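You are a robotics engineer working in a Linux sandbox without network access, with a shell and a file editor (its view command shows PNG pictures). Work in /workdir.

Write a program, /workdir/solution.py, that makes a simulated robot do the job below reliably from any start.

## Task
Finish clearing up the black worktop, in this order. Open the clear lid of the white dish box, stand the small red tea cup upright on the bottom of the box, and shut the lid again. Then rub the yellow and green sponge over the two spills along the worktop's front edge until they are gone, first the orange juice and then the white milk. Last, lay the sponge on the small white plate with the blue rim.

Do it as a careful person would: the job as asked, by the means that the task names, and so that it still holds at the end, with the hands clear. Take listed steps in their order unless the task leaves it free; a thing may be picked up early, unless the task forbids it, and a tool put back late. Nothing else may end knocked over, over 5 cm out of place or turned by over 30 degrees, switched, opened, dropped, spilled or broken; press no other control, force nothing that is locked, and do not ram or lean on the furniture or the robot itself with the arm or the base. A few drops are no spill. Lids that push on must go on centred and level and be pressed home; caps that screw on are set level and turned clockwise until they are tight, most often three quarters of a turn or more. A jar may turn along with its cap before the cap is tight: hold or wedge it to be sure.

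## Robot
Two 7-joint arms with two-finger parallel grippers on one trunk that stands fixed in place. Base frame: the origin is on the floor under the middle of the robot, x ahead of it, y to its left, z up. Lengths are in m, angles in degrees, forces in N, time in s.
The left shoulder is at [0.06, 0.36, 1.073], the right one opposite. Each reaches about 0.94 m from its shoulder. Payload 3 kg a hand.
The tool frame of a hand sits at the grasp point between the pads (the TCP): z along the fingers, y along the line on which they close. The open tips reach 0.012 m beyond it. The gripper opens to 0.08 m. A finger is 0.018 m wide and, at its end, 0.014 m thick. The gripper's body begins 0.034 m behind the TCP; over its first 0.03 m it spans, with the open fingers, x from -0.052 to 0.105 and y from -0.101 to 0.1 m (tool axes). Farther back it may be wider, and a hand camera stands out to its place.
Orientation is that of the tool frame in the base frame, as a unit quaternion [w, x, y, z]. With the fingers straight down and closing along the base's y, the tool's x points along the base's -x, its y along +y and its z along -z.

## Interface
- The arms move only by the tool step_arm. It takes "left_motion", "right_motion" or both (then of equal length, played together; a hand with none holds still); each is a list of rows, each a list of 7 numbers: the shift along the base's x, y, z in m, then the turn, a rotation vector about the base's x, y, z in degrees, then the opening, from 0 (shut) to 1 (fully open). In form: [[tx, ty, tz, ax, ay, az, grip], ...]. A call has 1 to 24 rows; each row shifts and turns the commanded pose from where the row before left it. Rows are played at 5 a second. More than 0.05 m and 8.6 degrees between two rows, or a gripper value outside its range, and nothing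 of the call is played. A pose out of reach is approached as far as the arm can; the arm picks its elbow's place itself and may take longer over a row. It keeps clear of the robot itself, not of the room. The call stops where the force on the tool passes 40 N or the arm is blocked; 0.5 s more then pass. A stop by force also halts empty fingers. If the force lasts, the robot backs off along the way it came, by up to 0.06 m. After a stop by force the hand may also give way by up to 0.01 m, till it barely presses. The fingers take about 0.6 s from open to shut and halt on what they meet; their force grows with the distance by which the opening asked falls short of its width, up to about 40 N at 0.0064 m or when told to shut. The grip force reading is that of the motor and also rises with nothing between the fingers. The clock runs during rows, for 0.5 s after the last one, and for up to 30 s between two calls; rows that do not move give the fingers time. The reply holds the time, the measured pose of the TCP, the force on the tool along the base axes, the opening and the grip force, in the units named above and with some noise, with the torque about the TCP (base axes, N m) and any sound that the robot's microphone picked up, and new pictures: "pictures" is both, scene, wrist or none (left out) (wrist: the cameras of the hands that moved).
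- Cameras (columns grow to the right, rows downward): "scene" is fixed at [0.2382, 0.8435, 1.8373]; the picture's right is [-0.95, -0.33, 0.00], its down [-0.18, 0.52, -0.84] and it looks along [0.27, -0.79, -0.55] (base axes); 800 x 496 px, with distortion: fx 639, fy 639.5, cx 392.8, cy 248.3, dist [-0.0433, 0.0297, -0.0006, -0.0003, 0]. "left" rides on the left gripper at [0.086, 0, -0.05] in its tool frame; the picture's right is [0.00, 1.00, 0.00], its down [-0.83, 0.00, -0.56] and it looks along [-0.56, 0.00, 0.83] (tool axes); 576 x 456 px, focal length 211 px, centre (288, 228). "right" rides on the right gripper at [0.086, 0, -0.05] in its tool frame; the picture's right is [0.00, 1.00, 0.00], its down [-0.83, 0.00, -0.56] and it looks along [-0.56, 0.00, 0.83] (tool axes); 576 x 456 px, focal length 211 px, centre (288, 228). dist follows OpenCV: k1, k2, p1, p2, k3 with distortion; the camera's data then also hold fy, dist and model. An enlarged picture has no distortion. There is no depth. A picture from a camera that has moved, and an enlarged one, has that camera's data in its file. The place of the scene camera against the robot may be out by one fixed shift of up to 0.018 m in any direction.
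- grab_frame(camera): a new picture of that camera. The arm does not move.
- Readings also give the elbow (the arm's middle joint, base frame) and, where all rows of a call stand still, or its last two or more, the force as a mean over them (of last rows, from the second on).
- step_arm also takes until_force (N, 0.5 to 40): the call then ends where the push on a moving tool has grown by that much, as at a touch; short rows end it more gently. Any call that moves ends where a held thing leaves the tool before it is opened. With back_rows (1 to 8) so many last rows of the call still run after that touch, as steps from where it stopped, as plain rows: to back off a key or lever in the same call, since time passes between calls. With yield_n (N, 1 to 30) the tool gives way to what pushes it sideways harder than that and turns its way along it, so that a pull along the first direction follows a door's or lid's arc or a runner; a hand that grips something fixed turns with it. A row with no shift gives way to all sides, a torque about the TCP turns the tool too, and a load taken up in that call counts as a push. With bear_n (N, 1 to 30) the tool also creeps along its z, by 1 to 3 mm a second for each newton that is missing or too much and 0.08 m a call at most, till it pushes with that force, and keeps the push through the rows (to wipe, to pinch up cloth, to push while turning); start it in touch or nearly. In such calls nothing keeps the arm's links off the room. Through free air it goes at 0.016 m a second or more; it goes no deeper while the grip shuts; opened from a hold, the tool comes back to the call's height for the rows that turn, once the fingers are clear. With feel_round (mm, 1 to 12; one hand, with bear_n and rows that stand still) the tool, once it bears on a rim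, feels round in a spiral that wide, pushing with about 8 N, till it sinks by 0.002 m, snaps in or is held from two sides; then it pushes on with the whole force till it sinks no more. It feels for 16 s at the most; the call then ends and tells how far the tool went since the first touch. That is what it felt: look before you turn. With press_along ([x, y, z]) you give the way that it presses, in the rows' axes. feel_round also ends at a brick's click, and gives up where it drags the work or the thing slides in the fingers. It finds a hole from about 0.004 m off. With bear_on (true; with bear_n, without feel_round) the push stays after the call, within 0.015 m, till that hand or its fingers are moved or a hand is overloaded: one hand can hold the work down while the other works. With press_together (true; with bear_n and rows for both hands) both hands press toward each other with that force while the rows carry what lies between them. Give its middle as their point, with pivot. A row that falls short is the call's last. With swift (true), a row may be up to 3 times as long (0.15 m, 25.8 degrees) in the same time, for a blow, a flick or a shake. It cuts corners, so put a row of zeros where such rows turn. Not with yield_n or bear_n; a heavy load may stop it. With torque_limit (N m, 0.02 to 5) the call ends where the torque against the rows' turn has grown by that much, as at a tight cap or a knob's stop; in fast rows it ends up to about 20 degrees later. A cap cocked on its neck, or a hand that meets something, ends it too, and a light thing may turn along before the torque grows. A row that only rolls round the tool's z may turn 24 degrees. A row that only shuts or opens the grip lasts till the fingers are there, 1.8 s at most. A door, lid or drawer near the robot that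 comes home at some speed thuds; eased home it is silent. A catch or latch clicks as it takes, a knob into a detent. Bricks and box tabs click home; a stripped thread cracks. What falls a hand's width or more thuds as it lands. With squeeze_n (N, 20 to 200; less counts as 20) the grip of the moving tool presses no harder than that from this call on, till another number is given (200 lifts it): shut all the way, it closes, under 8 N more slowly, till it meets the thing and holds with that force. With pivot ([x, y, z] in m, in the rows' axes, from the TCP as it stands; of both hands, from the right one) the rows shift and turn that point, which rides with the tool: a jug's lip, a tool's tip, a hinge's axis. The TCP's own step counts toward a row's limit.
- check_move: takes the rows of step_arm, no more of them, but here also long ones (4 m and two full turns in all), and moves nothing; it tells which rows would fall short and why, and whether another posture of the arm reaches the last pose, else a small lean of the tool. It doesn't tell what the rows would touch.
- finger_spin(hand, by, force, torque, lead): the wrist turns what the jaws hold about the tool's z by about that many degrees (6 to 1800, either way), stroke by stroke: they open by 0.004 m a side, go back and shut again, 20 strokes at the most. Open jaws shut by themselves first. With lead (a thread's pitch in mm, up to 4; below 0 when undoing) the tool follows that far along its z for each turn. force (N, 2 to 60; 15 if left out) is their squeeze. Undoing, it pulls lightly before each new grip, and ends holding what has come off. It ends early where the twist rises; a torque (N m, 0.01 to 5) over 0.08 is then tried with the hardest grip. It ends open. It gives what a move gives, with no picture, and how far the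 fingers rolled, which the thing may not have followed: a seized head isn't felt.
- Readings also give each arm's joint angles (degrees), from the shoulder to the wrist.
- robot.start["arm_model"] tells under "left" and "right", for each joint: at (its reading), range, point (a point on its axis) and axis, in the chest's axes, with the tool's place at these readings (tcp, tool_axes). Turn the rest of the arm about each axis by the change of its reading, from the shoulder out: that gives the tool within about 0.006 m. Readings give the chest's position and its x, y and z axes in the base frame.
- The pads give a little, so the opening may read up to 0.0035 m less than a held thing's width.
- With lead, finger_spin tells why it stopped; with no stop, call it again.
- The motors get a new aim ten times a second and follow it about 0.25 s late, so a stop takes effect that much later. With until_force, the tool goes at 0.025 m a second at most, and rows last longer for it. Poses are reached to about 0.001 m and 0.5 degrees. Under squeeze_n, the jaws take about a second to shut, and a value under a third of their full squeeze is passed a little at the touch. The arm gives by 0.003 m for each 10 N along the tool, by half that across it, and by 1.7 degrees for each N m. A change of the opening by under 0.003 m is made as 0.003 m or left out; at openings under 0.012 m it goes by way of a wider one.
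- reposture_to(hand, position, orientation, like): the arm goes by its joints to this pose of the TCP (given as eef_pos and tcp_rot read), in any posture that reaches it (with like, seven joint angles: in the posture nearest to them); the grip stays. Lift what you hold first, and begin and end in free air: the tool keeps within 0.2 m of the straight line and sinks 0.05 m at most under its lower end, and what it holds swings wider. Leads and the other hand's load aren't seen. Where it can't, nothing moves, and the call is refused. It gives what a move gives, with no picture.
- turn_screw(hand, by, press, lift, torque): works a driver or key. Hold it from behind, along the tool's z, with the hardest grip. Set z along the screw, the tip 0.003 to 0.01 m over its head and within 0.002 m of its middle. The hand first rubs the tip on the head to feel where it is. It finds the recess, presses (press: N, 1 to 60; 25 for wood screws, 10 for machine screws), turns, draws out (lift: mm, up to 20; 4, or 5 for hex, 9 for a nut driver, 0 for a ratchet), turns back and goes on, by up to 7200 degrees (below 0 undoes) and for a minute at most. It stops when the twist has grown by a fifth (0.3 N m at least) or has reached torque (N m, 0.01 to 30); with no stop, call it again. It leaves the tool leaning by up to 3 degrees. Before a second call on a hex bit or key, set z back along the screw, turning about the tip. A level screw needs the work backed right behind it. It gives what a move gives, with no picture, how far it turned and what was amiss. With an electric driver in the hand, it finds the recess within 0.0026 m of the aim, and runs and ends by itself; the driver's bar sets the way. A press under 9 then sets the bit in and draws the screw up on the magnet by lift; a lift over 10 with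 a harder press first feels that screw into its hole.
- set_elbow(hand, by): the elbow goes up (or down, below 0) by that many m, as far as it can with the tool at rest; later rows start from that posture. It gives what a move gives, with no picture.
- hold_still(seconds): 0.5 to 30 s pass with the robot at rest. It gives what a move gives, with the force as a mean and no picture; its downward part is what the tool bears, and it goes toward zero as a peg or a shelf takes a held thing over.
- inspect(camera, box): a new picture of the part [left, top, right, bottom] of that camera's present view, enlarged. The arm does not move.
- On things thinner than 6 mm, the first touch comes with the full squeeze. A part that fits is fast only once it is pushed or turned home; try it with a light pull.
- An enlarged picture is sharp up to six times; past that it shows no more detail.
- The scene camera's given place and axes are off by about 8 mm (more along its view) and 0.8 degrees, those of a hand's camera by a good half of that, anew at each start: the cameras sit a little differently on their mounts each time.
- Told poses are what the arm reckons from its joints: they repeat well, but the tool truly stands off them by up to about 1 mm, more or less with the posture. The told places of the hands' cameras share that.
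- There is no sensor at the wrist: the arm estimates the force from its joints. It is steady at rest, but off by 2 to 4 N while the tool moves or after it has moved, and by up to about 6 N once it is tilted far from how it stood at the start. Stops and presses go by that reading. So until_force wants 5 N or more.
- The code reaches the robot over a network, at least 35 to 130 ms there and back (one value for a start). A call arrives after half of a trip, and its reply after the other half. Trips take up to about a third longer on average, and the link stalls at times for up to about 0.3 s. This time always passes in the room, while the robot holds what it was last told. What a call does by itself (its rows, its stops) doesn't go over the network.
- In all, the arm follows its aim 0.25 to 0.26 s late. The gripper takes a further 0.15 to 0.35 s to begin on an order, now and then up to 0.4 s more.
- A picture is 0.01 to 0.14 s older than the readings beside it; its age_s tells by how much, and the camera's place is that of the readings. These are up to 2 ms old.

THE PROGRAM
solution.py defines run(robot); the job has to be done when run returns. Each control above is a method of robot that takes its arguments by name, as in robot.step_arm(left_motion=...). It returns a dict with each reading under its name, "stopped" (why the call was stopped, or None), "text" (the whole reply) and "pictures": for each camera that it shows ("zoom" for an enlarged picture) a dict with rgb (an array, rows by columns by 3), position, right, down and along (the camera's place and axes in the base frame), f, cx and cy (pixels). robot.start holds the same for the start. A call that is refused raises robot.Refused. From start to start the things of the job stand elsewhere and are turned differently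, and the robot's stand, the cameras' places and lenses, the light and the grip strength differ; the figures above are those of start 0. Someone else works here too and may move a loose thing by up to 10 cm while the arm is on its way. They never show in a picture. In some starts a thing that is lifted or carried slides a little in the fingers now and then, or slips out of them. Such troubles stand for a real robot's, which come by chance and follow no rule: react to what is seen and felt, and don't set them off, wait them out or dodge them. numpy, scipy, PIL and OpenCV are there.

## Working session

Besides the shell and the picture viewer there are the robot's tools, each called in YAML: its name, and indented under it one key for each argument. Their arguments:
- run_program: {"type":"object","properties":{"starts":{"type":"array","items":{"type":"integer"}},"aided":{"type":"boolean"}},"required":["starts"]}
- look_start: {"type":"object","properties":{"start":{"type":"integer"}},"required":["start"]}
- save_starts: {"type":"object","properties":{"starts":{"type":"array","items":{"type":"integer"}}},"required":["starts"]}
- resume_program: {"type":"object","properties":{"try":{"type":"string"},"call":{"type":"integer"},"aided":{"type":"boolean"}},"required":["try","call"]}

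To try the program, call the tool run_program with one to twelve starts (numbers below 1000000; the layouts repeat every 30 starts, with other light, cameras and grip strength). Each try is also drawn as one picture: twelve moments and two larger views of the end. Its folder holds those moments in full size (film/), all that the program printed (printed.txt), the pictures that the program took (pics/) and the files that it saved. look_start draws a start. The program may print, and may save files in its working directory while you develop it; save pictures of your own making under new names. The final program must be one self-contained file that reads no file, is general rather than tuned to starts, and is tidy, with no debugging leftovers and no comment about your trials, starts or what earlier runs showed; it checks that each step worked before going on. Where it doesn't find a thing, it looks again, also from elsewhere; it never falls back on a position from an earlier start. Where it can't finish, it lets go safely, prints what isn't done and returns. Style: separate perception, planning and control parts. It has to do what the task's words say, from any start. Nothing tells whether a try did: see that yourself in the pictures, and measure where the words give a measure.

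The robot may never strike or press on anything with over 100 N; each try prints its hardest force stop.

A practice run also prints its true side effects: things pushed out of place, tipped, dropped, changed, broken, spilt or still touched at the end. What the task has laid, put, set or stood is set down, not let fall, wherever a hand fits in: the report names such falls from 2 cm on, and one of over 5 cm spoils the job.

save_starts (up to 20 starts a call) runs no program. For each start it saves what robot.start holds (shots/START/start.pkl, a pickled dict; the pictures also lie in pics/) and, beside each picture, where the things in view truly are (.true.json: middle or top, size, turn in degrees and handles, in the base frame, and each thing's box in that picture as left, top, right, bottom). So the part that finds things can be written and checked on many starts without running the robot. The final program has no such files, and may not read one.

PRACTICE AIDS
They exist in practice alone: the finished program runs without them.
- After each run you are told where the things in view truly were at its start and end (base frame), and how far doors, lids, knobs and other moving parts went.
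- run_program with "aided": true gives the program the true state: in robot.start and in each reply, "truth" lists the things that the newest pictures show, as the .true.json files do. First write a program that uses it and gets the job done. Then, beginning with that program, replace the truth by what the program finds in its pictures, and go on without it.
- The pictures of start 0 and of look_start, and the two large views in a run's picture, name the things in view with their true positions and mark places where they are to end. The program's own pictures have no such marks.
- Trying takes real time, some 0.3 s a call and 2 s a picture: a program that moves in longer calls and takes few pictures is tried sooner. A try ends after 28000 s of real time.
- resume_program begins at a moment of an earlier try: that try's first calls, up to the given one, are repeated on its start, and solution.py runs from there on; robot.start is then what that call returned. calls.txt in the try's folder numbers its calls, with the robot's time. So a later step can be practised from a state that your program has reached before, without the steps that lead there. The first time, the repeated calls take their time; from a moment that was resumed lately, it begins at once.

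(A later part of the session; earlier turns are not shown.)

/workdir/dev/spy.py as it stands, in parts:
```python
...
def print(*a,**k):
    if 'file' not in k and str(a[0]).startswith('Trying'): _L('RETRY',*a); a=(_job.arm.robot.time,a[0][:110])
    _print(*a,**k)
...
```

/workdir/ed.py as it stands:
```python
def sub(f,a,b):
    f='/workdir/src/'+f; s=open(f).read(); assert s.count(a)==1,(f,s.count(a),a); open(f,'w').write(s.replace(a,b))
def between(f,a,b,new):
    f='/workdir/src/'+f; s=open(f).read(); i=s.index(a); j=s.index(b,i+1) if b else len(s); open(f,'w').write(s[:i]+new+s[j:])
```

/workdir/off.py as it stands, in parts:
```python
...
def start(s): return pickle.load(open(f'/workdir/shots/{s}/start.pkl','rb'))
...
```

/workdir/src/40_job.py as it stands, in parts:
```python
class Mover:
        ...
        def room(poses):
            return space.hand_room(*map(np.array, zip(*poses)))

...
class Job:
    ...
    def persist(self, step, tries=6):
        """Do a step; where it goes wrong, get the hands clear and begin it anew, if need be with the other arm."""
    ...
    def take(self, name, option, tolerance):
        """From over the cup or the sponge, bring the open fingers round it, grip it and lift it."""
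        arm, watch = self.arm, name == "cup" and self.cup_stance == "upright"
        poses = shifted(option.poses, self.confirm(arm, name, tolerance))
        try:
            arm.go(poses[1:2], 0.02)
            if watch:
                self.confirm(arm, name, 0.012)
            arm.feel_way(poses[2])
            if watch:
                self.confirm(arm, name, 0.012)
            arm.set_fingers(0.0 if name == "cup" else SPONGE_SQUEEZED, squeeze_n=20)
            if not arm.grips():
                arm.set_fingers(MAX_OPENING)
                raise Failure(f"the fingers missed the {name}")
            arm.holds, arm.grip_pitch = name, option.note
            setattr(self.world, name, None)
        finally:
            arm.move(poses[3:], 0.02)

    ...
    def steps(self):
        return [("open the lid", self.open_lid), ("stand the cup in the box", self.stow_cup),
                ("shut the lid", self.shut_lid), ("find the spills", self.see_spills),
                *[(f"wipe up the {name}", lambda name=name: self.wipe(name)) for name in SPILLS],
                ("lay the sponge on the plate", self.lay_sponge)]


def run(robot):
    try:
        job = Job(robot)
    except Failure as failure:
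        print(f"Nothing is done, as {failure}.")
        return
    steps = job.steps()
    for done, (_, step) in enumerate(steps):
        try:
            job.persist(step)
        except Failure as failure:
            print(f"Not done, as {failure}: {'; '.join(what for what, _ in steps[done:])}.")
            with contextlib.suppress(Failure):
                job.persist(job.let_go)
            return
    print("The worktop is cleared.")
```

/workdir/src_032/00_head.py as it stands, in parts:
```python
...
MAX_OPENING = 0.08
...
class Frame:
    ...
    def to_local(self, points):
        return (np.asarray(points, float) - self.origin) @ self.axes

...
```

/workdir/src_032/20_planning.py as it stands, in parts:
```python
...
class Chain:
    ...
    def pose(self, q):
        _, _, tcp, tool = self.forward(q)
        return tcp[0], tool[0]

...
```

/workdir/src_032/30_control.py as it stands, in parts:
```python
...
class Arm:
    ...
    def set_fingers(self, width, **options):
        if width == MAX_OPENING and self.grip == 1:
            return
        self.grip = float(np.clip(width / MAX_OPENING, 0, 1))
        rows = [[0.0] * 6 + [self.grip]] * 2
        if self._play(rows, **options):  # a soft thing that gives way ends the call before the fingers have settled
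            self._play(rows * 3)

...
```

View /workdir/v/a.png

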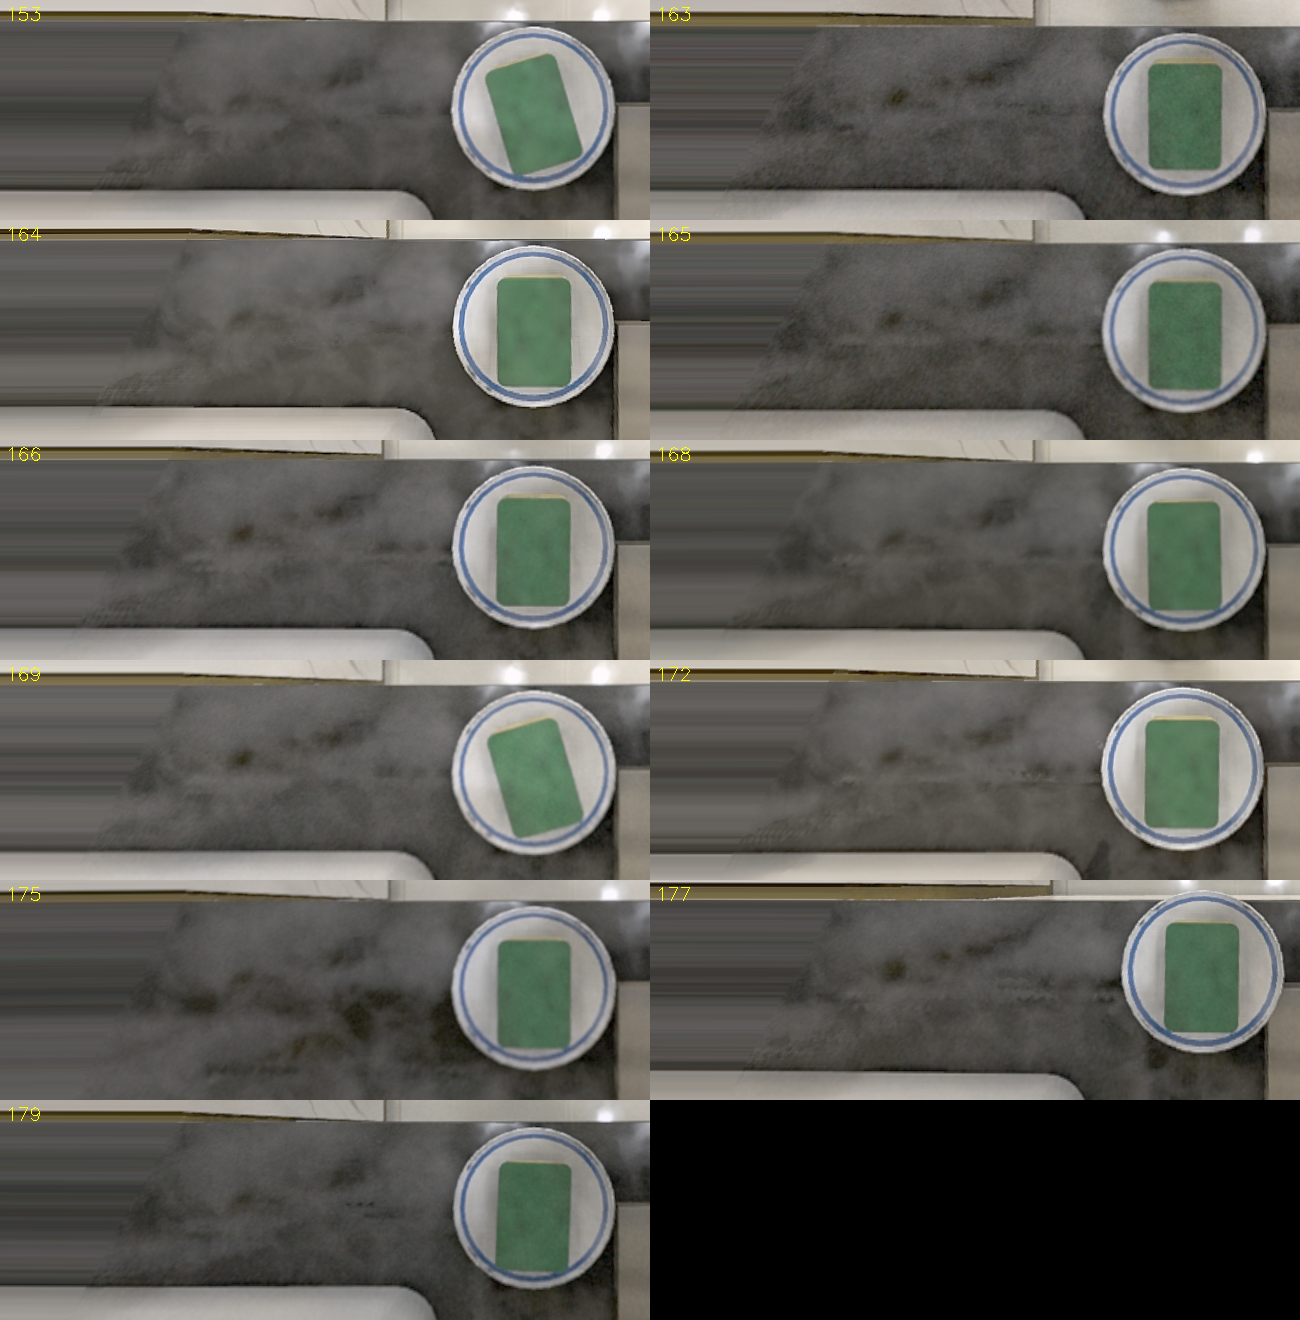

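run_program:
  starts: [180,181,182,184,185,186,187,188,190,191,192,197]
  aided: true

```text
start 180: the program ran to its end; ended at 274 s after 153 calls; force stops 0; side effects: none; picture: runs/034_start180/film.png
truly, at the start (base frame, m): dish box lid middle [0.787, -0.335, 1.081], turned to -0.0 degrees (shut 0.0, open 80.0); tea cup middle [0.557, -0.305, 0.842], turned 177.0 degrees; dish box top [0.79, -0.335, 0.825], turned -90.0 degrees; sponge middle [0.816, 0.001, 0.836]; plate middle [0.57, -0.03, 0.831], turned -90.0 degrees; cooker hood fan switch middle [0.602, 0.145, 1.559], slid to -0.0 (shut 0.0, open 0.014); cooker hood light switch middle [0.602, 0.185, 1.559], slid to -0.0 (shut 0.0, open 0.014)
truly, at the end (base frame, m): dish box lid middle [0.788, -0.335, 1.081], turned to -0.0 degrees (shut 0.0, open 80.0); tea cup middle [0.805, -0.294, 0.847], turned 102.0 degrees; dish box top [0.791, -0.335, 0.825], turned -90.0 degrees; sponge middle [0.571, -0.03, 0.844]; plate middle [0.57, -0.03, 0.831], turned -90.0 degrees; gas hob right knob middle [0.615, 0.285, 0.88], turned to 0.0 degrees (shut 0.0, open 160.0); dish box middle [0.791, -0.335, 0.904], turned -90.0 degrees
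truly, parts that move: dish box lid turns from 0 (shut) to 80 (open) degrees: -0 at the start, -0 to 76.2 on the way, -0 at the end; cooker hood fan switch slides from 0 (shut) to 14 (open) mm: -0 at the start, -0 to -0 on the way, -0 at the end; cooker hood light switch slides from 0 (shut) to 14 (open) mm: -0 at the start, -0 to -0 on the way, -0 at the end; dish cupboard door turns from 0 (shut) to 88 (open) degrees: 0 at the start, 0 to 0 on the way, 0 at the end; bowl cupboard door turns from 0 (shut) to 92 (open) degrees: 0 at the start, 0 to 0 on the way, 0 at the end; gas hob right knob turns from 0 (shut) to 160 (open) degrees: 0 at the start, 0 to 0 on the way, 0 at the end
165.6 STOP step_arm stopped in row 2 (right hand): the held thing left the tool; the commanded pose is now the measured one
The worktop is cleared.
cpu 24

start 181: the program ran to its end; ended at 268 s after 145 calls; force stops 0; side effects: none; picture: runs/034_start181/film.png
truly, at the start (base frame, m): dish box lid middle [0.687, -0.285, 1.081], turned to -0.0 degrees (shut 0.0, open 80.0); tea cup middle [0.418, -0.244, 0.842], turned -9.0 degrees; dish box top [0.69, -0.285, 0.825], turned -90.0 degrees; sponge middle [0.687, 0.009, 0.836]; plate middle [0.47, 0.02, 0.831], turned -90.0 degrees; cooker hood fan switch middle [0.502, 0.195, 1.559], slid to -0.0 (shut 0.0, open 0.014); cooker hood light switch middle [0.502, 0.235, 1.559], slid to -0.0 (shut 0.0, open 0.014)
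truly, at the end (base frame, m): dish box lid middle [0.691, -0.285, 1.081], turned to -0.0 degrees (shut 0.0, open 80.0); tea cup middle [0.716, -0.243, 0.847], turned -41.0 degrees; dish box top [0.694, -0.285, 0.825], turned -90.0 degrees; sponge middle [0.472, 0.021, 0.844]; plate middle [0.47, 0.02, 0.831], turned -90.0 degrees; gas hob right knob middle [0.515, 0.335, 0.88], turned to 0.0 degrees (shut 0.0, open 160.0); dish box middle [0.694, -0.285, 0.904], turned -90.0 degrees
truly, parts that move: dish box lid turns from 0 (shut) to 80 (open) degrees: -0 at the start, -0 to 76.2 on the way, -0 at the end; cooker hood fan switch slides from 0 (shut) to 14 (open) mm: -0 at the start, -0 to -0 on the way, -0 at the end; cooker hood light switch slides from 0 (shut) to 14 (open) mm: -0 at the start, -0 to -0 on the way, -0 at the end; cooker hood grease filter turns from 0 (shut) to 80 (open) degrees: 0 at the start, 0 to 0 on the way, 0 at the end; dish cupboard door turns from 0 (shut) to 88 (open) degrees: 0 at the start, 0 to 0 on the way, 0 at the end; bowl cupboard door turns from 0 (shut) to 92 (open) degrees: 0 at the start, 0 to 0 on the way, 0 at the end; gas hob right knob turns from 0 (shut) to 160 (open) degrees: 0 at the start, 0 to 0 on the way, 0 at the end
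The worktop is cleared.
cpu 21

start 182: the program ran to its end; ended at 296 s after 159 calls; force stops 0; side effects: none; picture: runs/034_start182/film.png
truly, at the start (base frame, m): dish box lid middle [0.687, -0.335, 1.081], turned to -0.0 degrees (shut 0.0, open 80.0); tea cup middle [0.462, -0.306, 0.842], turned 2.0 degrees; dish box top [0.69, -0.335, 0.825], turned -90.0 degrees; sponge middle [0.661, -0.051, 0.836]; plate middle [0.47, -0.03, 0.831], turned -90.0 degrees; cooker hood fan switch middle [0.502, 0.145, 1.559], slid to -0.0 (shut 0.0, open 0.014); cooker hood light switch middle [0.502, 0.185, 1.559], slid to -0.0 (shut 0.0, open 0.014)
truly, at the end (base frame, m): dish box lid middle [0.691, -0.335, 1.081], turned to -0.0 degrees (shut 0.0, open 80.0); tea cup middle [0.715, -0.294, 0.847], turned -73.0 degrees; dish box top [0.694, -0.335, 0.825], turned -90.0 degrees; sponge middle [0.471, -0.029, 0.844]; plate middle [0.47, -0.03, 0.831], turned -90.0 degrees; gas hob right knob middle [0.515, 0.285, 0.88], turned to 0.0 degrees (shut 0.0, open 160.0); dish box middle [0.694, -0.335, 0.904], turned -90.0 degrees
truly, parts that move: dish box lid turns from 0 (shut) to 80 (open) degrees: -0 at the start, -0 to 76.2 on the way, -0 at the end; cooker hood fan switch slides from 0 (shut) to 14 (open) mm: -0 at the start, -0 to -0 on the way, -0 at the end; cooker hood light switch slides from 0 (shut) to 14 (open) mm: -0 at the start, -0 to -0 on the way, -0 at the end; cooker hood grease filter turns from 0 (shut) to 80 (open) degrees: 0 at the start, 0 to 0 on the way, 0 at the end; dish cupboard door turns from 0 (shut) to 88 (open) degrees: 0 at the start, 0 to 0 on the way, 0 at the end; bowl cupboard door turns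 from 0 (shut) to 92 (open) degrees: 0 at the start, 0 to 0 on the way, 0 at the end; gas hob right knob turns from 0 (shut) to 160 (open) degrees: 0 at the start, 0 to 0 on the way, 0 at the end; gas hob left knob turns from 0 (shut) to 160 (open) degrees: 0 at the start, 0 to 0 on the way, 0 at the end
185.0 STOP step_arm stopped in row 2 (right hand): the held thing left the tool; the commanded pose is now the measured one
The worktop is cleared.
cpu 22

start 184: the program ran to its end; ended at 280 s after 154 calls; force stops 0; side effects: none; picture: runs/034_start184/film.png
truly, at the start (base frame, m): dish box lid middle [0.687, -0.285, 1.081], turned to -0.0 degrees (shut 0.0, open 80.0); tea cup middle [0.449, -0.24, 0.842], turned -90.0 degrees; dish box top [0.69, -0.285, 0.825], turned -90.0 degrees; sponge middle [0.748, 0.027, 0.836]; plate middle [0.47, 0.02, 0.831], turned -90.0 degrees; cooker hood fan switch middle [0.502, 0.195, 1.559], slid to -0.0 (shut 0.0, open 0.014); cooker hood light switch middle [0.502, 0.235, 1.559], slid to -0.0 (shut 0.0, open 0.014)
truly, at the end (base frame, m): dish box lid middle [0.69, -0.285, 1.081], turned to -0.0 degrees (shut 0.0, open 80.0); tea cup middle [0.712, -0.242, 0.847], turned -165.0 degrees; dish box top [0.693, -0.285, 0.825], turned -90.0 degrees; sponge middle [0.471, 0.02, 0.844]; plate middle [0.47, 0.02, 0.831], turned -90.0 degrees; gas hob right knob middle [0.515, 0.335, 0.88], turned to 0.0 degrees (shut 0.0, open 160.0); dish box middle [0.693, -0.285, 0.904], turned -90.0 degrees
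truly, parts that move: dish box lid turns from 0 (shut) to 80 (open) degrees: -0 at the start, -0 to 76.3 on the way, -0 at the end; cooker hood fan switch slides from 0 (shut) to 14 (open) mm: -0 at the start, -0 to -0 on the way, -0 at the end; cooker hood light switch slides from 0 (shut) to 14 (open) mm: -0 at the start, -0 to -0 on the way, -0 at the end; dish cupboard door turns from 0 (shut) to 88 (open) degrees: 0 at the start, 0 to 0 on the way, 0 at the end; bowl cupboard door turns from 0 (shut) to 92 (open) degrees: 0 at the start, 0 to 0 on the way, 0 at the end; gas hob right knob turns from 0 (shut) to 160 (open) degrees: 0 at the start, 0 to 0 on the way, 0 at the end; cooker hood grease filter turns from 0 (shut) to 80 (open) degrees: 0 at the start, 0 to 0 on the way, 0 at the end
The worktop is cleared.
cpu 23

start 185: the program ran to its end; ended at 294 s after 157 calls; force stops 0; side effects: none; picture: runs/034_start185/film.png
truly, at the start (base frame, m): dish box lid middle [0.737, -0.335, 1.081], turned to -0.0 degrees (shut 0.0, open 80.0); tea cup middle [0.526, -0.296, 0.842], turned -89.0 degrees; dish box top [0.74, -0.335, 0.825], turned -90.0 degrees; sponge middle [0.712, -0.017, 0.836]; plate middle [0.52, -0.03, 0.831], turned -90.0 degrees; cooker hood fan switch middle [0.552, 0.145, 1.559], slid to -0.0 (shut 0.0, open 0.014); cooker hood light switch middle [0.552, 0.185, 1.559], slid to -0.0 (shut 0.0, open 0.014)
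truly, at the end (base frame, m): dish box lid middle [0.74, -0.335, 1.081], turned to -0.0 degrees (shut 0.0, open 80.0); tea cup middle [0.763, -0.291, 0.847], turned -164.0 degrees; dish box top [0.743, -0.335, 0.825], turned -90.0 degrees; sponge middle [0.52, -0.029, 0.844]; plate middle [0.52, -0.03, 0.831], turned -90.0 degrees; gas hob right knob middle [0.565, 0.285, 0.88], turned to 0.0 degrees (shut 0.0, open 160.0); dish box middle [0.743, -0.335, 0.904], turned -90.0 degrees
truly, parts that move: dish box lid turns from 0 (shut) to 80 (open) degrees: -0 at the start, -0 to 76.3 on the way, -0 at the end; cooker hood fan switch slides from 0 (shut) to 14 (open) mm: -0 at the start, -0 to -0 on the way, -0 at the end; cooker hood light switch slides from 0 (shut) to 14 (open) mm: -0 at the start, -0 to -0 on the way, -0 at the end; cooker hood grease filter turns from 0 (shut) to 80 (open) degrees: 0 at the start, 0 to 0 on the way, 0 at the end; dish cupboard door turns from 0 (shut) to 88 (open) degrees: 0 at the start, 0 to 0 on the way, 0 at the end; bowl cupboard door turns from 0 (shut) to 92 (open) degrees: 0 at the start, 0 to 0 on the way, 0 at the end; gas hob right knob turns from 0 (shut) to 160 (open) degrees: 0 at the start, 0 to 0 on the way, 0 at the end; gas hob left knob turns from 0 (shut) to 160 (open) degrees: 0 at the start, 0 to 0 on the way, 0 at the end
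The worktop is cleared.
cpu 24

start 186: the program ran to its end; ended at 295 s after 160 calls; force stops 0; side effects: none; picture: runs/034_start186/film.png
truly, at the start (base frame, m): dish box lid middle [0.687, -0.285, 1.081], turned to -0.0 degrees (shut 0.0, open 80.0); tea cup middle [0.449, -0.24, 0.842], turned -90.0 degrees; dish box top [0.69, -0.285, 0.825], turned -90.0 degrees; sponge middle [0.592, 0.043, 0.836]; plate middle [0.47, 0.02, 0.831], turned -90.0 degrees; cooker hood fan switch middle [0.502, 0.195, 1.559], slid to -0.0 (shut 0.0, open 0.014); cooker hood light switch middle [0.502, 0.235, 1.559], slid to -0.0 (shut 0.0, open 0.014)
truly, at the end (base frame, m): dish box lid middle [0.688, -0.285, 1.081], turned to -0.0 degrees (shut 0.0, open 80.0); tea cup middle [0.705, -0.245, 0.847], turned -165.0 degrees; sponge middle [0.468, 0.02, 0.844]; plate middle [0.47, 0.02, 0.831], turned -90.0 degrees; gas hob right knob middle [0.515, 0.335, 0.88], turned to 0.0 degrees (shut 0.0, open 160.0); dish box middle [0.691, -0.285, 0.904], turned -90.0 degrees
truly, parts that move: dish box lid turns from 0 (shut) to 80 (open) degrees: -0 at the start, -0 to 76.1 on the way, -0 at the end; cooker hood fan switch slides from 0 (shut) to 14 (open) mm: -0 at the start, -0 to -0 on the way, -0 at the end; cooker hood light switch slides from 0 (shut) to 14 (open) mm: -0 at the start, -0 to -0 on the way, -0 at the end; dish cupboard door turns from 0 (shut) to 88 (open) degrees: 0 at the start, 0 to 0 on the way, 0 at the end; bowl cupboard door turns from 0 (shut) to 92 (open) degrees: 0 at the start, 0 to 0 on the way, 0 at the end; gas hob right knob turns from 0 (shut) to 160 (open) degrees: 0 at the start, 0 to 0 on the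 way, 0 at the end; gas hob left knob turns from 0 (shut) to 160 (open) degrees: 0 at the start, 0 to 0 on the way, 0 at the end; cooker hood grease filter turns from 0 (shut) to 80 (open) degrees: 0 at the start, 0 to 0 on the way, 0 at the end
184.9 STOP step_arm stopped in row 1 (right hand): the held thing left the tool; the commanded pose is now the measured one
The worktop is cleared.
cpu 23

start 187: the program ran to its end; ended at 282 s after 158 calls; force stops 0; side effects: none; picture: runs/034_start187/film.png
truly, at the start (base frame, m): dish box lid middle [0.687, -0.335, 1.081], turned to -0.0 degrees (shut 0.0, open 80.0); tea cup middle [0.449, -0.29, 0.842], turned -90.0 degrees; dish box top [0.69, -0.335, 0.825], turned -90.0 degrees; sponge middle [0.648, -0.001, 0.836]; plate middle [0.47, -0.03, 0.831], turned -90.0 degrees
truly, at the end (base frame, m): dish box lid middle [0.689, -0.335, 1.081], turned to -0.0 degrees (shut 0.0, open 80.0); tea cup middle [0.711, -0.299, 0.847], turned -142.0 degrees; dish box top [0.692, -0.335, 0.825], turned -90.0 degrees; sponge middle [0.471, -0.031, 0.844]; plate middle [0.47, -0.03, 0.831], turned -90.0 degrees; gas hob right knob middle [0.515, 0.285, 0.88], turned to 0.0 degrees (shut 0.0, open 160.0); dish box middle [0.692, -0.335, 0.904], turned -90.0 degrees
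truly, parts that move: dish box lid turns from 0 (shut) to 80 (open) degrees: -0 at the start, -0 to 76.2 on the way, -0 at the end; dish cupboard door turns from 0 (shut) to 88 (open) degrees: 0 at the start, 0 to 0 on the way, 0 at the end; bowl cupboard door turns from 0 (shut) to 92 (open) degrees: 0 at the start, 0 to 0 on the way, 0 at the end; gas hob right knob turns from 0 (shut) to 160 (open) degrees: 0 at the start, 0 to 0 on the way, 0 at the end
The worktop is cleared.
cpu 23

start 188: the program ran to its end; ended at 262 s after 148 calls; force stops 0; side effects: none; picture: runs/034_start188/film.png
truly, at the start (base frame, m): dish box lid middle [0.758, 0.355, 1.081], turned to -0.0 degrees (shut 0.0, open 80.0); tea cup middle [0.56, 0.243, 0.842], turned 127.0 degrees; dish box top [0.76, 0.357, 0.825], turned -45.0 degrees; sponge middle [0.483, 0.548, 0.836]; plate middle [0.389, 0.417, 0.831], turned -45.0 degrees; cooker hood fan switch middle [0.288, 0.564, 1.559], slid to -0.0 (shut 0.0, open 0.014); cooker hood light switch middle [0.26, 0.592, 1.559], slid to -0.0 (shut 0.0, open 0.014)
truly, at the end (base frame, m): dish box lid middle [0.76, 0.357, 1.081], turned to -0.0 degrees (shut 0.0, open 80.0); tea cup middle [0.744, 0.4, 0.847], turned 68.0 degrees; sponge middle [0.388, 0.418, 0.843]; plate middle [0.389, 0.417, 0.831], turned -45.0 degrees; gas hob right knob middle [0.198, 0.672, 0.88], turned to 0.0 degrees (shut 0.0, open 160.0); dish box middle [0.762, 0.359, 0.904], turned -45.0 degrees; sink tap spout middle [0.556, -0.869, 1.097], turned to 0.0 degrees (shut -5.0, open 90.0)
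truly, parts that move: dish box lid turns from 0 (shut) to 80 (open) degrees: -0 at the start, -0 to 76.6 on the way, -0 at the end; cooker hood fan switch slides from 0 (shut) to 14 (open) mm: -0 at the start, -0 to -0 on the way, -0 at the end; cooker hood light switch slides from 0 (shut) to 14 (open) mm: -0 at the start, -0 to -0 on the way, -0 at the end; sink tap spout turns from -5 (shut) to 90 (open) degrees: 0 at the start, 0 to 0 on the way, 0 at the end; dish cupboard door turns from 0 (shut) to 88 (open) degrees: 0 at the start, 0 to 0 on the way, 0 at the end; bowl cupboard door turns from 0 (shut) to 92 (open) degrees: 0 at the start, 0 to 0 on the way, 0 at the end; gas hob right knob turns from 0 (shut) to 160 (open) degrees: 0 at the start, 0 to 0 on the way, 0 at the end
The worktop is cleared.
cpu 23

start 190: the program ran to its end; ended at 251 s after 144 calls; force stops 0; side effects: none; picture: runs/034_start190/film.png
truly, at the start (base frame, m): dish box lid middle [0.787, -0.335, 1.081], turned to -0.0 degrees (shut 0.0, open 80.0); tea cup middle [0.515, -0.28, 0.842], turned -81.0 degrees; dish box top [0.79, -0.335, 0.825], turned -90.0 degrees; sponge middle [0.767, -0.033, 0.836]; plate middle [0.57, -0.03, 0.831], turned -90.0 degrees
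truly, at the end (base frame, m): dish box lid middle [0.787, -0.335, 1.081], turned to -0.0 degrees (shut 0.0, open 80.0); tea cup middle [0.805, -0.294, 0.847], turned -153.0 degrees; dish box top [0.79, -0.335, 0.825], turned -90.0 degrees; sponge middle [0.57, -0.029, 0.844]; plate middle [0.57, -0.03, 0.831], turned -90.0 degrees; gas hob right knob middle [0.615, 0.285, 0.88], turned to 0.0 degrees (shut 0.0, open 160.0); dish box middle [0.79, -0.335, 0.904], turned -90.0 degrees
truly, parts that move: dish box lid turns from 0 (shut) to 80 (open) degrees: -0 at the start, -0 to 76 on the way, -0 at the end; dish cupboard door turns from 0 (shut) to 88 (open) degrees: 0 at the start, 0 to 0 on the way, 0 at the end; bowl cupboard door turns from 0 (shut) to 92 (open) degrees: 0 at the start, 0 to 0 on the way, 0 at the end; gas hob right knob turns from 0 (shut) to 160 (open) degrees: 0 at the start, 0 to 0 on the way, 0 at the end
The worktop is cleared.
cpu 23

start 191: the program ran to its end; ended at 286 s after 157 calls; force stops 0; side effects: none; picture: runs/034_start191/film.png
truly, at the start (base frame, m): dish box lid middle [0.787, -0.285, 1.081], turned to -0.0 degrees (shut 0.0, open 80.0); tea cup middle [0.581, -0.249, 0.842], turned 98.0 degrees; dish box top [0.79, -0.285, 0.825], turned -90.0 degrees; sponge middle [0.769, 0.041, 0.836]; plate middle [0.57, 0.02, 0.831], turned -90.0 degrees; cooker hood fan switch middle [0.602, 0.195, 1.559], slid to -0.0 (shut 0.0, open 0.014); cooker hood light switch middle [0.602, 0.235, 1.559], slid to -0.0 (shut 0.0, open 0.014)
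truly, at the end (base frame, m): dish box lid middle [0.791, -0.285, 1.081], turned to -0.0 degrees (shut 0.0, open 80.0); tea cup middle [0.835, -0.247, 0.847], turned 22.0 degrees; sponge middle [0.57, 0.02, 0.844]; plate middle [0.57, 0.02, 0.831], turned -90.0 degrees; gas hob right knob middle [0.615, 0.335, 0.88], turned to 0.0 degrees (shut 0.0, open 160.0); dish box middle [0.794, -0.285, 0.904], turned -90.0 degrees
truly, parts that move: dish box lid turns from 0 (shut) to 80 (open) degrees: -0 at the start, -0 to 76.2 on the way, -0 at the end; cooker hood fan switch slides from 0 (shut) to 14 (open) mm: -0 at the start, -0 to -0 on the way, -0 at the end; cooker hood light switch slides from 0 (shut) to 14 (open) mm: -0 at the start, -0 to -0 on the way, -0 at the end; dish cupboard door turns from 0 (shut) to 88 (open) degrees: 0 at the start, 0 to 0 on the way, 0 at the end; bowl cupboard door turns from 0 (shut) to 92 (open) degrees: 0 at the start, 0 to 0 on the way, 0 at the end; gas hob right knob turns from 0 (shut) to 160 (open) degrees: 0 at the start, 0 to 0 on the way, 0 at the end; cooker hood grease filter turns from 0 (shut) to 80 (open) degrees: 0 at the start, 0 to 0 on the way, 0 at the end
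The worktop is cleared.
cpu 23

start 192: the program ran to its end; ended at 296 s after 162 calls; force stops 0; side effects: none; picture: runs/034_start192/film.png
truly, at the start (base frame, m): dish box lid middle [0.737, -0.285, 1.081], turned to -0.0 degrees (shut 0.0, open 80.0); tea cup middle [0.499, -0.24, 0.842], turned -90.0 degrees; dish box top [0.74, -0.285, 0.825], turned -90.0 degrees; sponge middle [0.826, 0.015, 0.836]; plate middle [0.52, 0.02, 0.831], turned -90.0 degrees; cooker hood fan switch middle [0.552, 0.195, 1.559], slid to -0.0 (shut 0.0, open 0.014); cooker hood light switch middle [0.552, 0.235, 1.559], slid to -0.0 (shut 0.0, open 0.014)
truly, at the end (base frame, m): dish box lid middle [0.737, -0.285, 1.081], turned to -0.0 degrees (shut 0.0, open 80.0); tea cup middle [0.756, -0.248, 0.847], turned -165.0 degrees; dish box top [0.74, -0.285, 0.825], turned -90.0 degrees; sponge middle [0.52, 0.019, 0.844]; plate middle [0.52, 0.02, 0.831], turned -90.0 degrees; gas hob right knob middle [0.565, 0.335, 0.88], turned to 0.0 degrees (shut 0.0, open 160.0); dish box middle [0.74, -0.285, 0.904], turned -90.0 degrees
truly, parts that move: dish box lid turns from 0 (shut) to 80 (open) degrees: -0 at the start, -0 to 76 on the way, -0 at the end; cooker hood fan switch slides from 0 (shut) to 14 (open) mm: -0 at the start, -0 to -0 on the way, -0 at the end; cooker hood light switch slides from 0 (shut) to 14 (open) mm: -0 at the start, -0 to -0 on the way, -0 at the end; dish cupboard door turns from 0 (shut) to 88 (open) degrees: 0 at the start, 0 to 0 on the way, 0 at the end; bowl cupboard door turns from 0 (shut) to 92 (open) degrees: 0 at the start, 0 to 0 on the way, 0 at the end; gas hob right knob turns from 0 (shut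) to 160 (open) degrees: 0 at the start, 0 to 0 on the way, 0 at the end; gas hob left knob turns from 0 (shut) to 160 (open) degrees: 0 at the start, 0 to 0 on the way, 0 at the end; cooker hood grease filter turns from 0 (shut) to 80 (open) degrees: 0 at the start, 0 to 0 on the way, 0 at the end
The worktop is cleared.
cpu 23

start 197: the program ran to its end; ended at 369 s after 204 calls; force stops 0; side effects: none; picture: runs/034_start197/film.png
truly, at the start (base frame, m): dish box lid middle [0.787, -0.335, 1.081], turned to -0.0 degrees (shut 0.0, open 80.0); tea cup middle [0.549, -0.29, 0.842], turned -90.0 degrees; dish box top [0.79, -0.335, 0.825], turned -90.0 degrees; sponge middle [0.865, -0.026, 0.836]; plate middle [0.57, -0.03, 0.831], turned -90.0 degrees
truly, at the end (base frame, m): dish box lid middle [0.789, -0.335, 1.081], turned to -0.0 degrees (shut 0.0, open 80.0); tea cup middle [0.81, -0.295, 0.847], turned -165.0 degrees; dish box top [0.791, -0.335, 0.825], turned -90.0 degrees; sponge middle [0.571, -0.03, 0.844]; plate middle [0.57, -0.03, 0.831], turned -90.0 degrees; gas hob right knob middle [0.615, 0.285, 0.88], turned to 0.0 degrees (shut 0.0, open 160.0); dish box middle [0.791, -0.335, 0.904], turned -90.0 degrees
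truly, parts that move: dish box lid turns from 0 (shut) to 80 (open) degrees: -0 at the start, -0 to 76.2 on the way, -0 at the end; dish cupboard door turns from 0 (shut) to 88 (open) degrees: 0 at the start, 0 to 0 on the way, 0 at the end; bowl cupboard door turns from 0 (shut) to 92 (open) degrees: 0 at the start, 0 to 0 on the way, 0 at the end; gas hob right knob turns from 0 (shut) to 160 (open) degrees: 0 at the start, 0 to 0 on the way, 0 at the end; gas hob left knob turns from 0 (shut) to 160 (open) degrees: 0 at the start, 0 to 0 on the way, 0 at the end
174.5 Trying again, as the sponge has moved.
The worktop is cleared.
cpu 32
```

```bash
cd /workdir; cat > ends.py <<'E'
import cv2,glob,sys,numpy as np
ims=[]
for r in sorted(glob.glob(f'/workdir/runs/{sys.argv[1]}*')):
    f=sorted(glob.glob(r+'/film/*.png'))[-1]; im=cv2.imread(f)
    im=(255*(im/255.)**0.7).astype(np.uint8); h,w=im.shape[:2]
    im=cv2.resize(im[int(h*.3):,int(w*.15):int(w*.85)],(420,260),interpolation=cv2.INTER_AREA)
    cv2.putText(im,r.split('start')[1],(5,20),0,0.6,(0,255,255),2); ims.append(im)
ims+=[np.zeros_like(im)]*(-len(ims)%3)
cv2.imwrite('/workdir/v/a.png',np.vstack([np.hstack(ims[i:i+3]) for i in range(0,len(ims),3)]))
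E
python3 ends.py 034; awk '/STEP wipe up the orange/{p=1} /STEP wipe up the white/{p=0} p' runs/034_start197/log.txt | grep -E 'view|find_sponge|RETRY|find_rest' | cut -c1-170 | head -50
```

```text
   view 14 look<seek
       find_sponge Sighting(place=Frame(x=0.8651651826389133, y=-0.0258397139195593, yaw=71.54605436922532), stance='flat', error=0.00047698182006144135)
   view 15 confirm<slide_sponge
       find_sponge Sighting(place=Frame(x=0.8662492241457415, y=-0.025945168473815314, yaw=71.91960057066997), stance='flat', error=0.0006669860496181043)
   view 16 confirm<slide_sponge
       find_sponge Sighting(place=Frame(x=0.8067214635980855, y=-0.030354788349246386, yaw=105.9628241540316), stance='flat', error=0.005909588939251371)
   view 17 confirm<slide_sponge
       find_sponge Sighting(place=Frame(x=0.7974456444982269, y=-0.030283862483283335, yaw=71.71005088176057), stance='flat', error=0.0006920419684230873)
RETRY Trying again, as the sponge has moved.
   view 18 look<seek
       find_sponge Sighting(place=Frame(x=0.7966016612975327, y=-0.029825902255591737, yaw=70.71994149503352), stance='flat', error=0.0004457998997671553)
   view 19 confirm<slide_sponge
       find_sponge Sighting(place=Frame(x=0.7962426817920496, y=-0.029525661630535934, yaw=71.06756599318935), stance='flat', error=0.0005650671921606453)
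   view 20 confirm<slide_sponge
       find_sponge Sighting(place=Frame(x=0.7403354408475955, y=-0.014877044512370098, yaw=70.8220576786204), stance='flat', error=0.0006582351893835524)
   view 21 confirm<slide_sponge
       find_sponge Sighting(place=Frame(x=0.7407573033300889, y=-0.015394996888599966, yaw=71.25289424668573), stance='flat', error=0.0004325594331608469)
   view 22 confirm<slide_sponge
       find_sponge Sighting(place=Frame(x=0.7206564692613098, y=-0.01465495423551038, yaw=127.23834913904372), stance='flat', error=0.0004681512559994919)
   view 23 confirm<take
       find_sponge Sighting(place=Frame(x=0.7196612388354469, y=-0.014620580682344458, yaw=127.02467202655352), stance='flat', error=0.0005893498852012707)
   view 24 look<spill_left
   view 25 look<spill_left
       find_rest 1599
   view 26 look<spill_left
   view 27 look<spill_left
       find_rest 0
```

View /workdir/v/a.png

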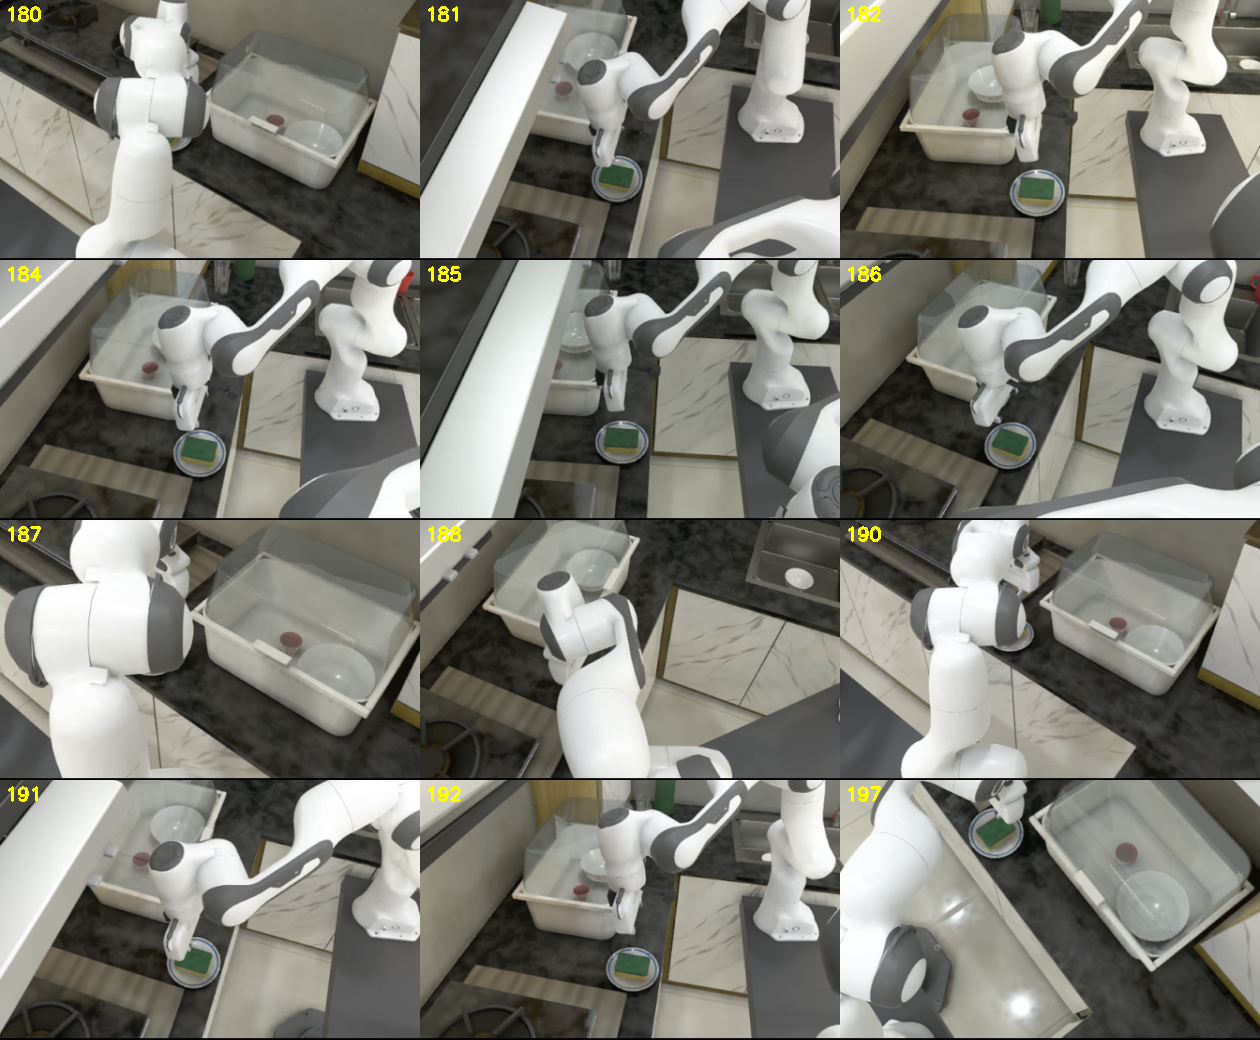

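```bash
cd /workdir; python3 - <<'E'
from ed import *
sub('40_job.py','''arm, watch = self.arm, name == "cup" and self.cup_stance == "upright"''','''arm, watch = self.arm, name == "sponge" or self.cup_stance == "upright"''')
between('40_job.py','def run(robot):',None,'''def run(robot):
    try:
        job = Job(robot)
    except Failure as failure:
        print(f"Nothing is done, as {failure}.")
        return
    left = job.steps()
    try:
        while left:
            job.persist(left[0][1])
            left.pop(0)
        print("The worktop is cleared.")
    except Failure as failure:
        print(f"Not done, as {failure}: {'; '.join(what for what, _ in left)}.")
    with contextlib.suppress(Failure):
        job.persist(job.let_go)
''')
E
cat > dev/dropsponge.py <<'E'

def PATCH(job,steps):
    import zlib
    rng=np.random.default_rng(zlib.crc32(job.arm.robot.start['pictures']['left']['rgb'].tobytes()))
    when=int(rng.integers(1,12)); count=[0]; old=job.mover.begin
    def begin(arm,*a,**k):
        r=old(arm,*a,**k)
        if arm.holds=='sponge':
            count[0]+=1
            if count[0]==when:
                print('DROP at',when,a[2],job.world.room.to_local(arm.pose[0]).round(3))
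                g=arm.grip; arm.set_fingers(0.075); arm.set_fingers(g*MAX_OPENING)
        return r
    job.mover.begin=begin
    return steps
E
./mkc.sh dev/spy.py dev/dropsponge.py
```

```text
(no output)
```

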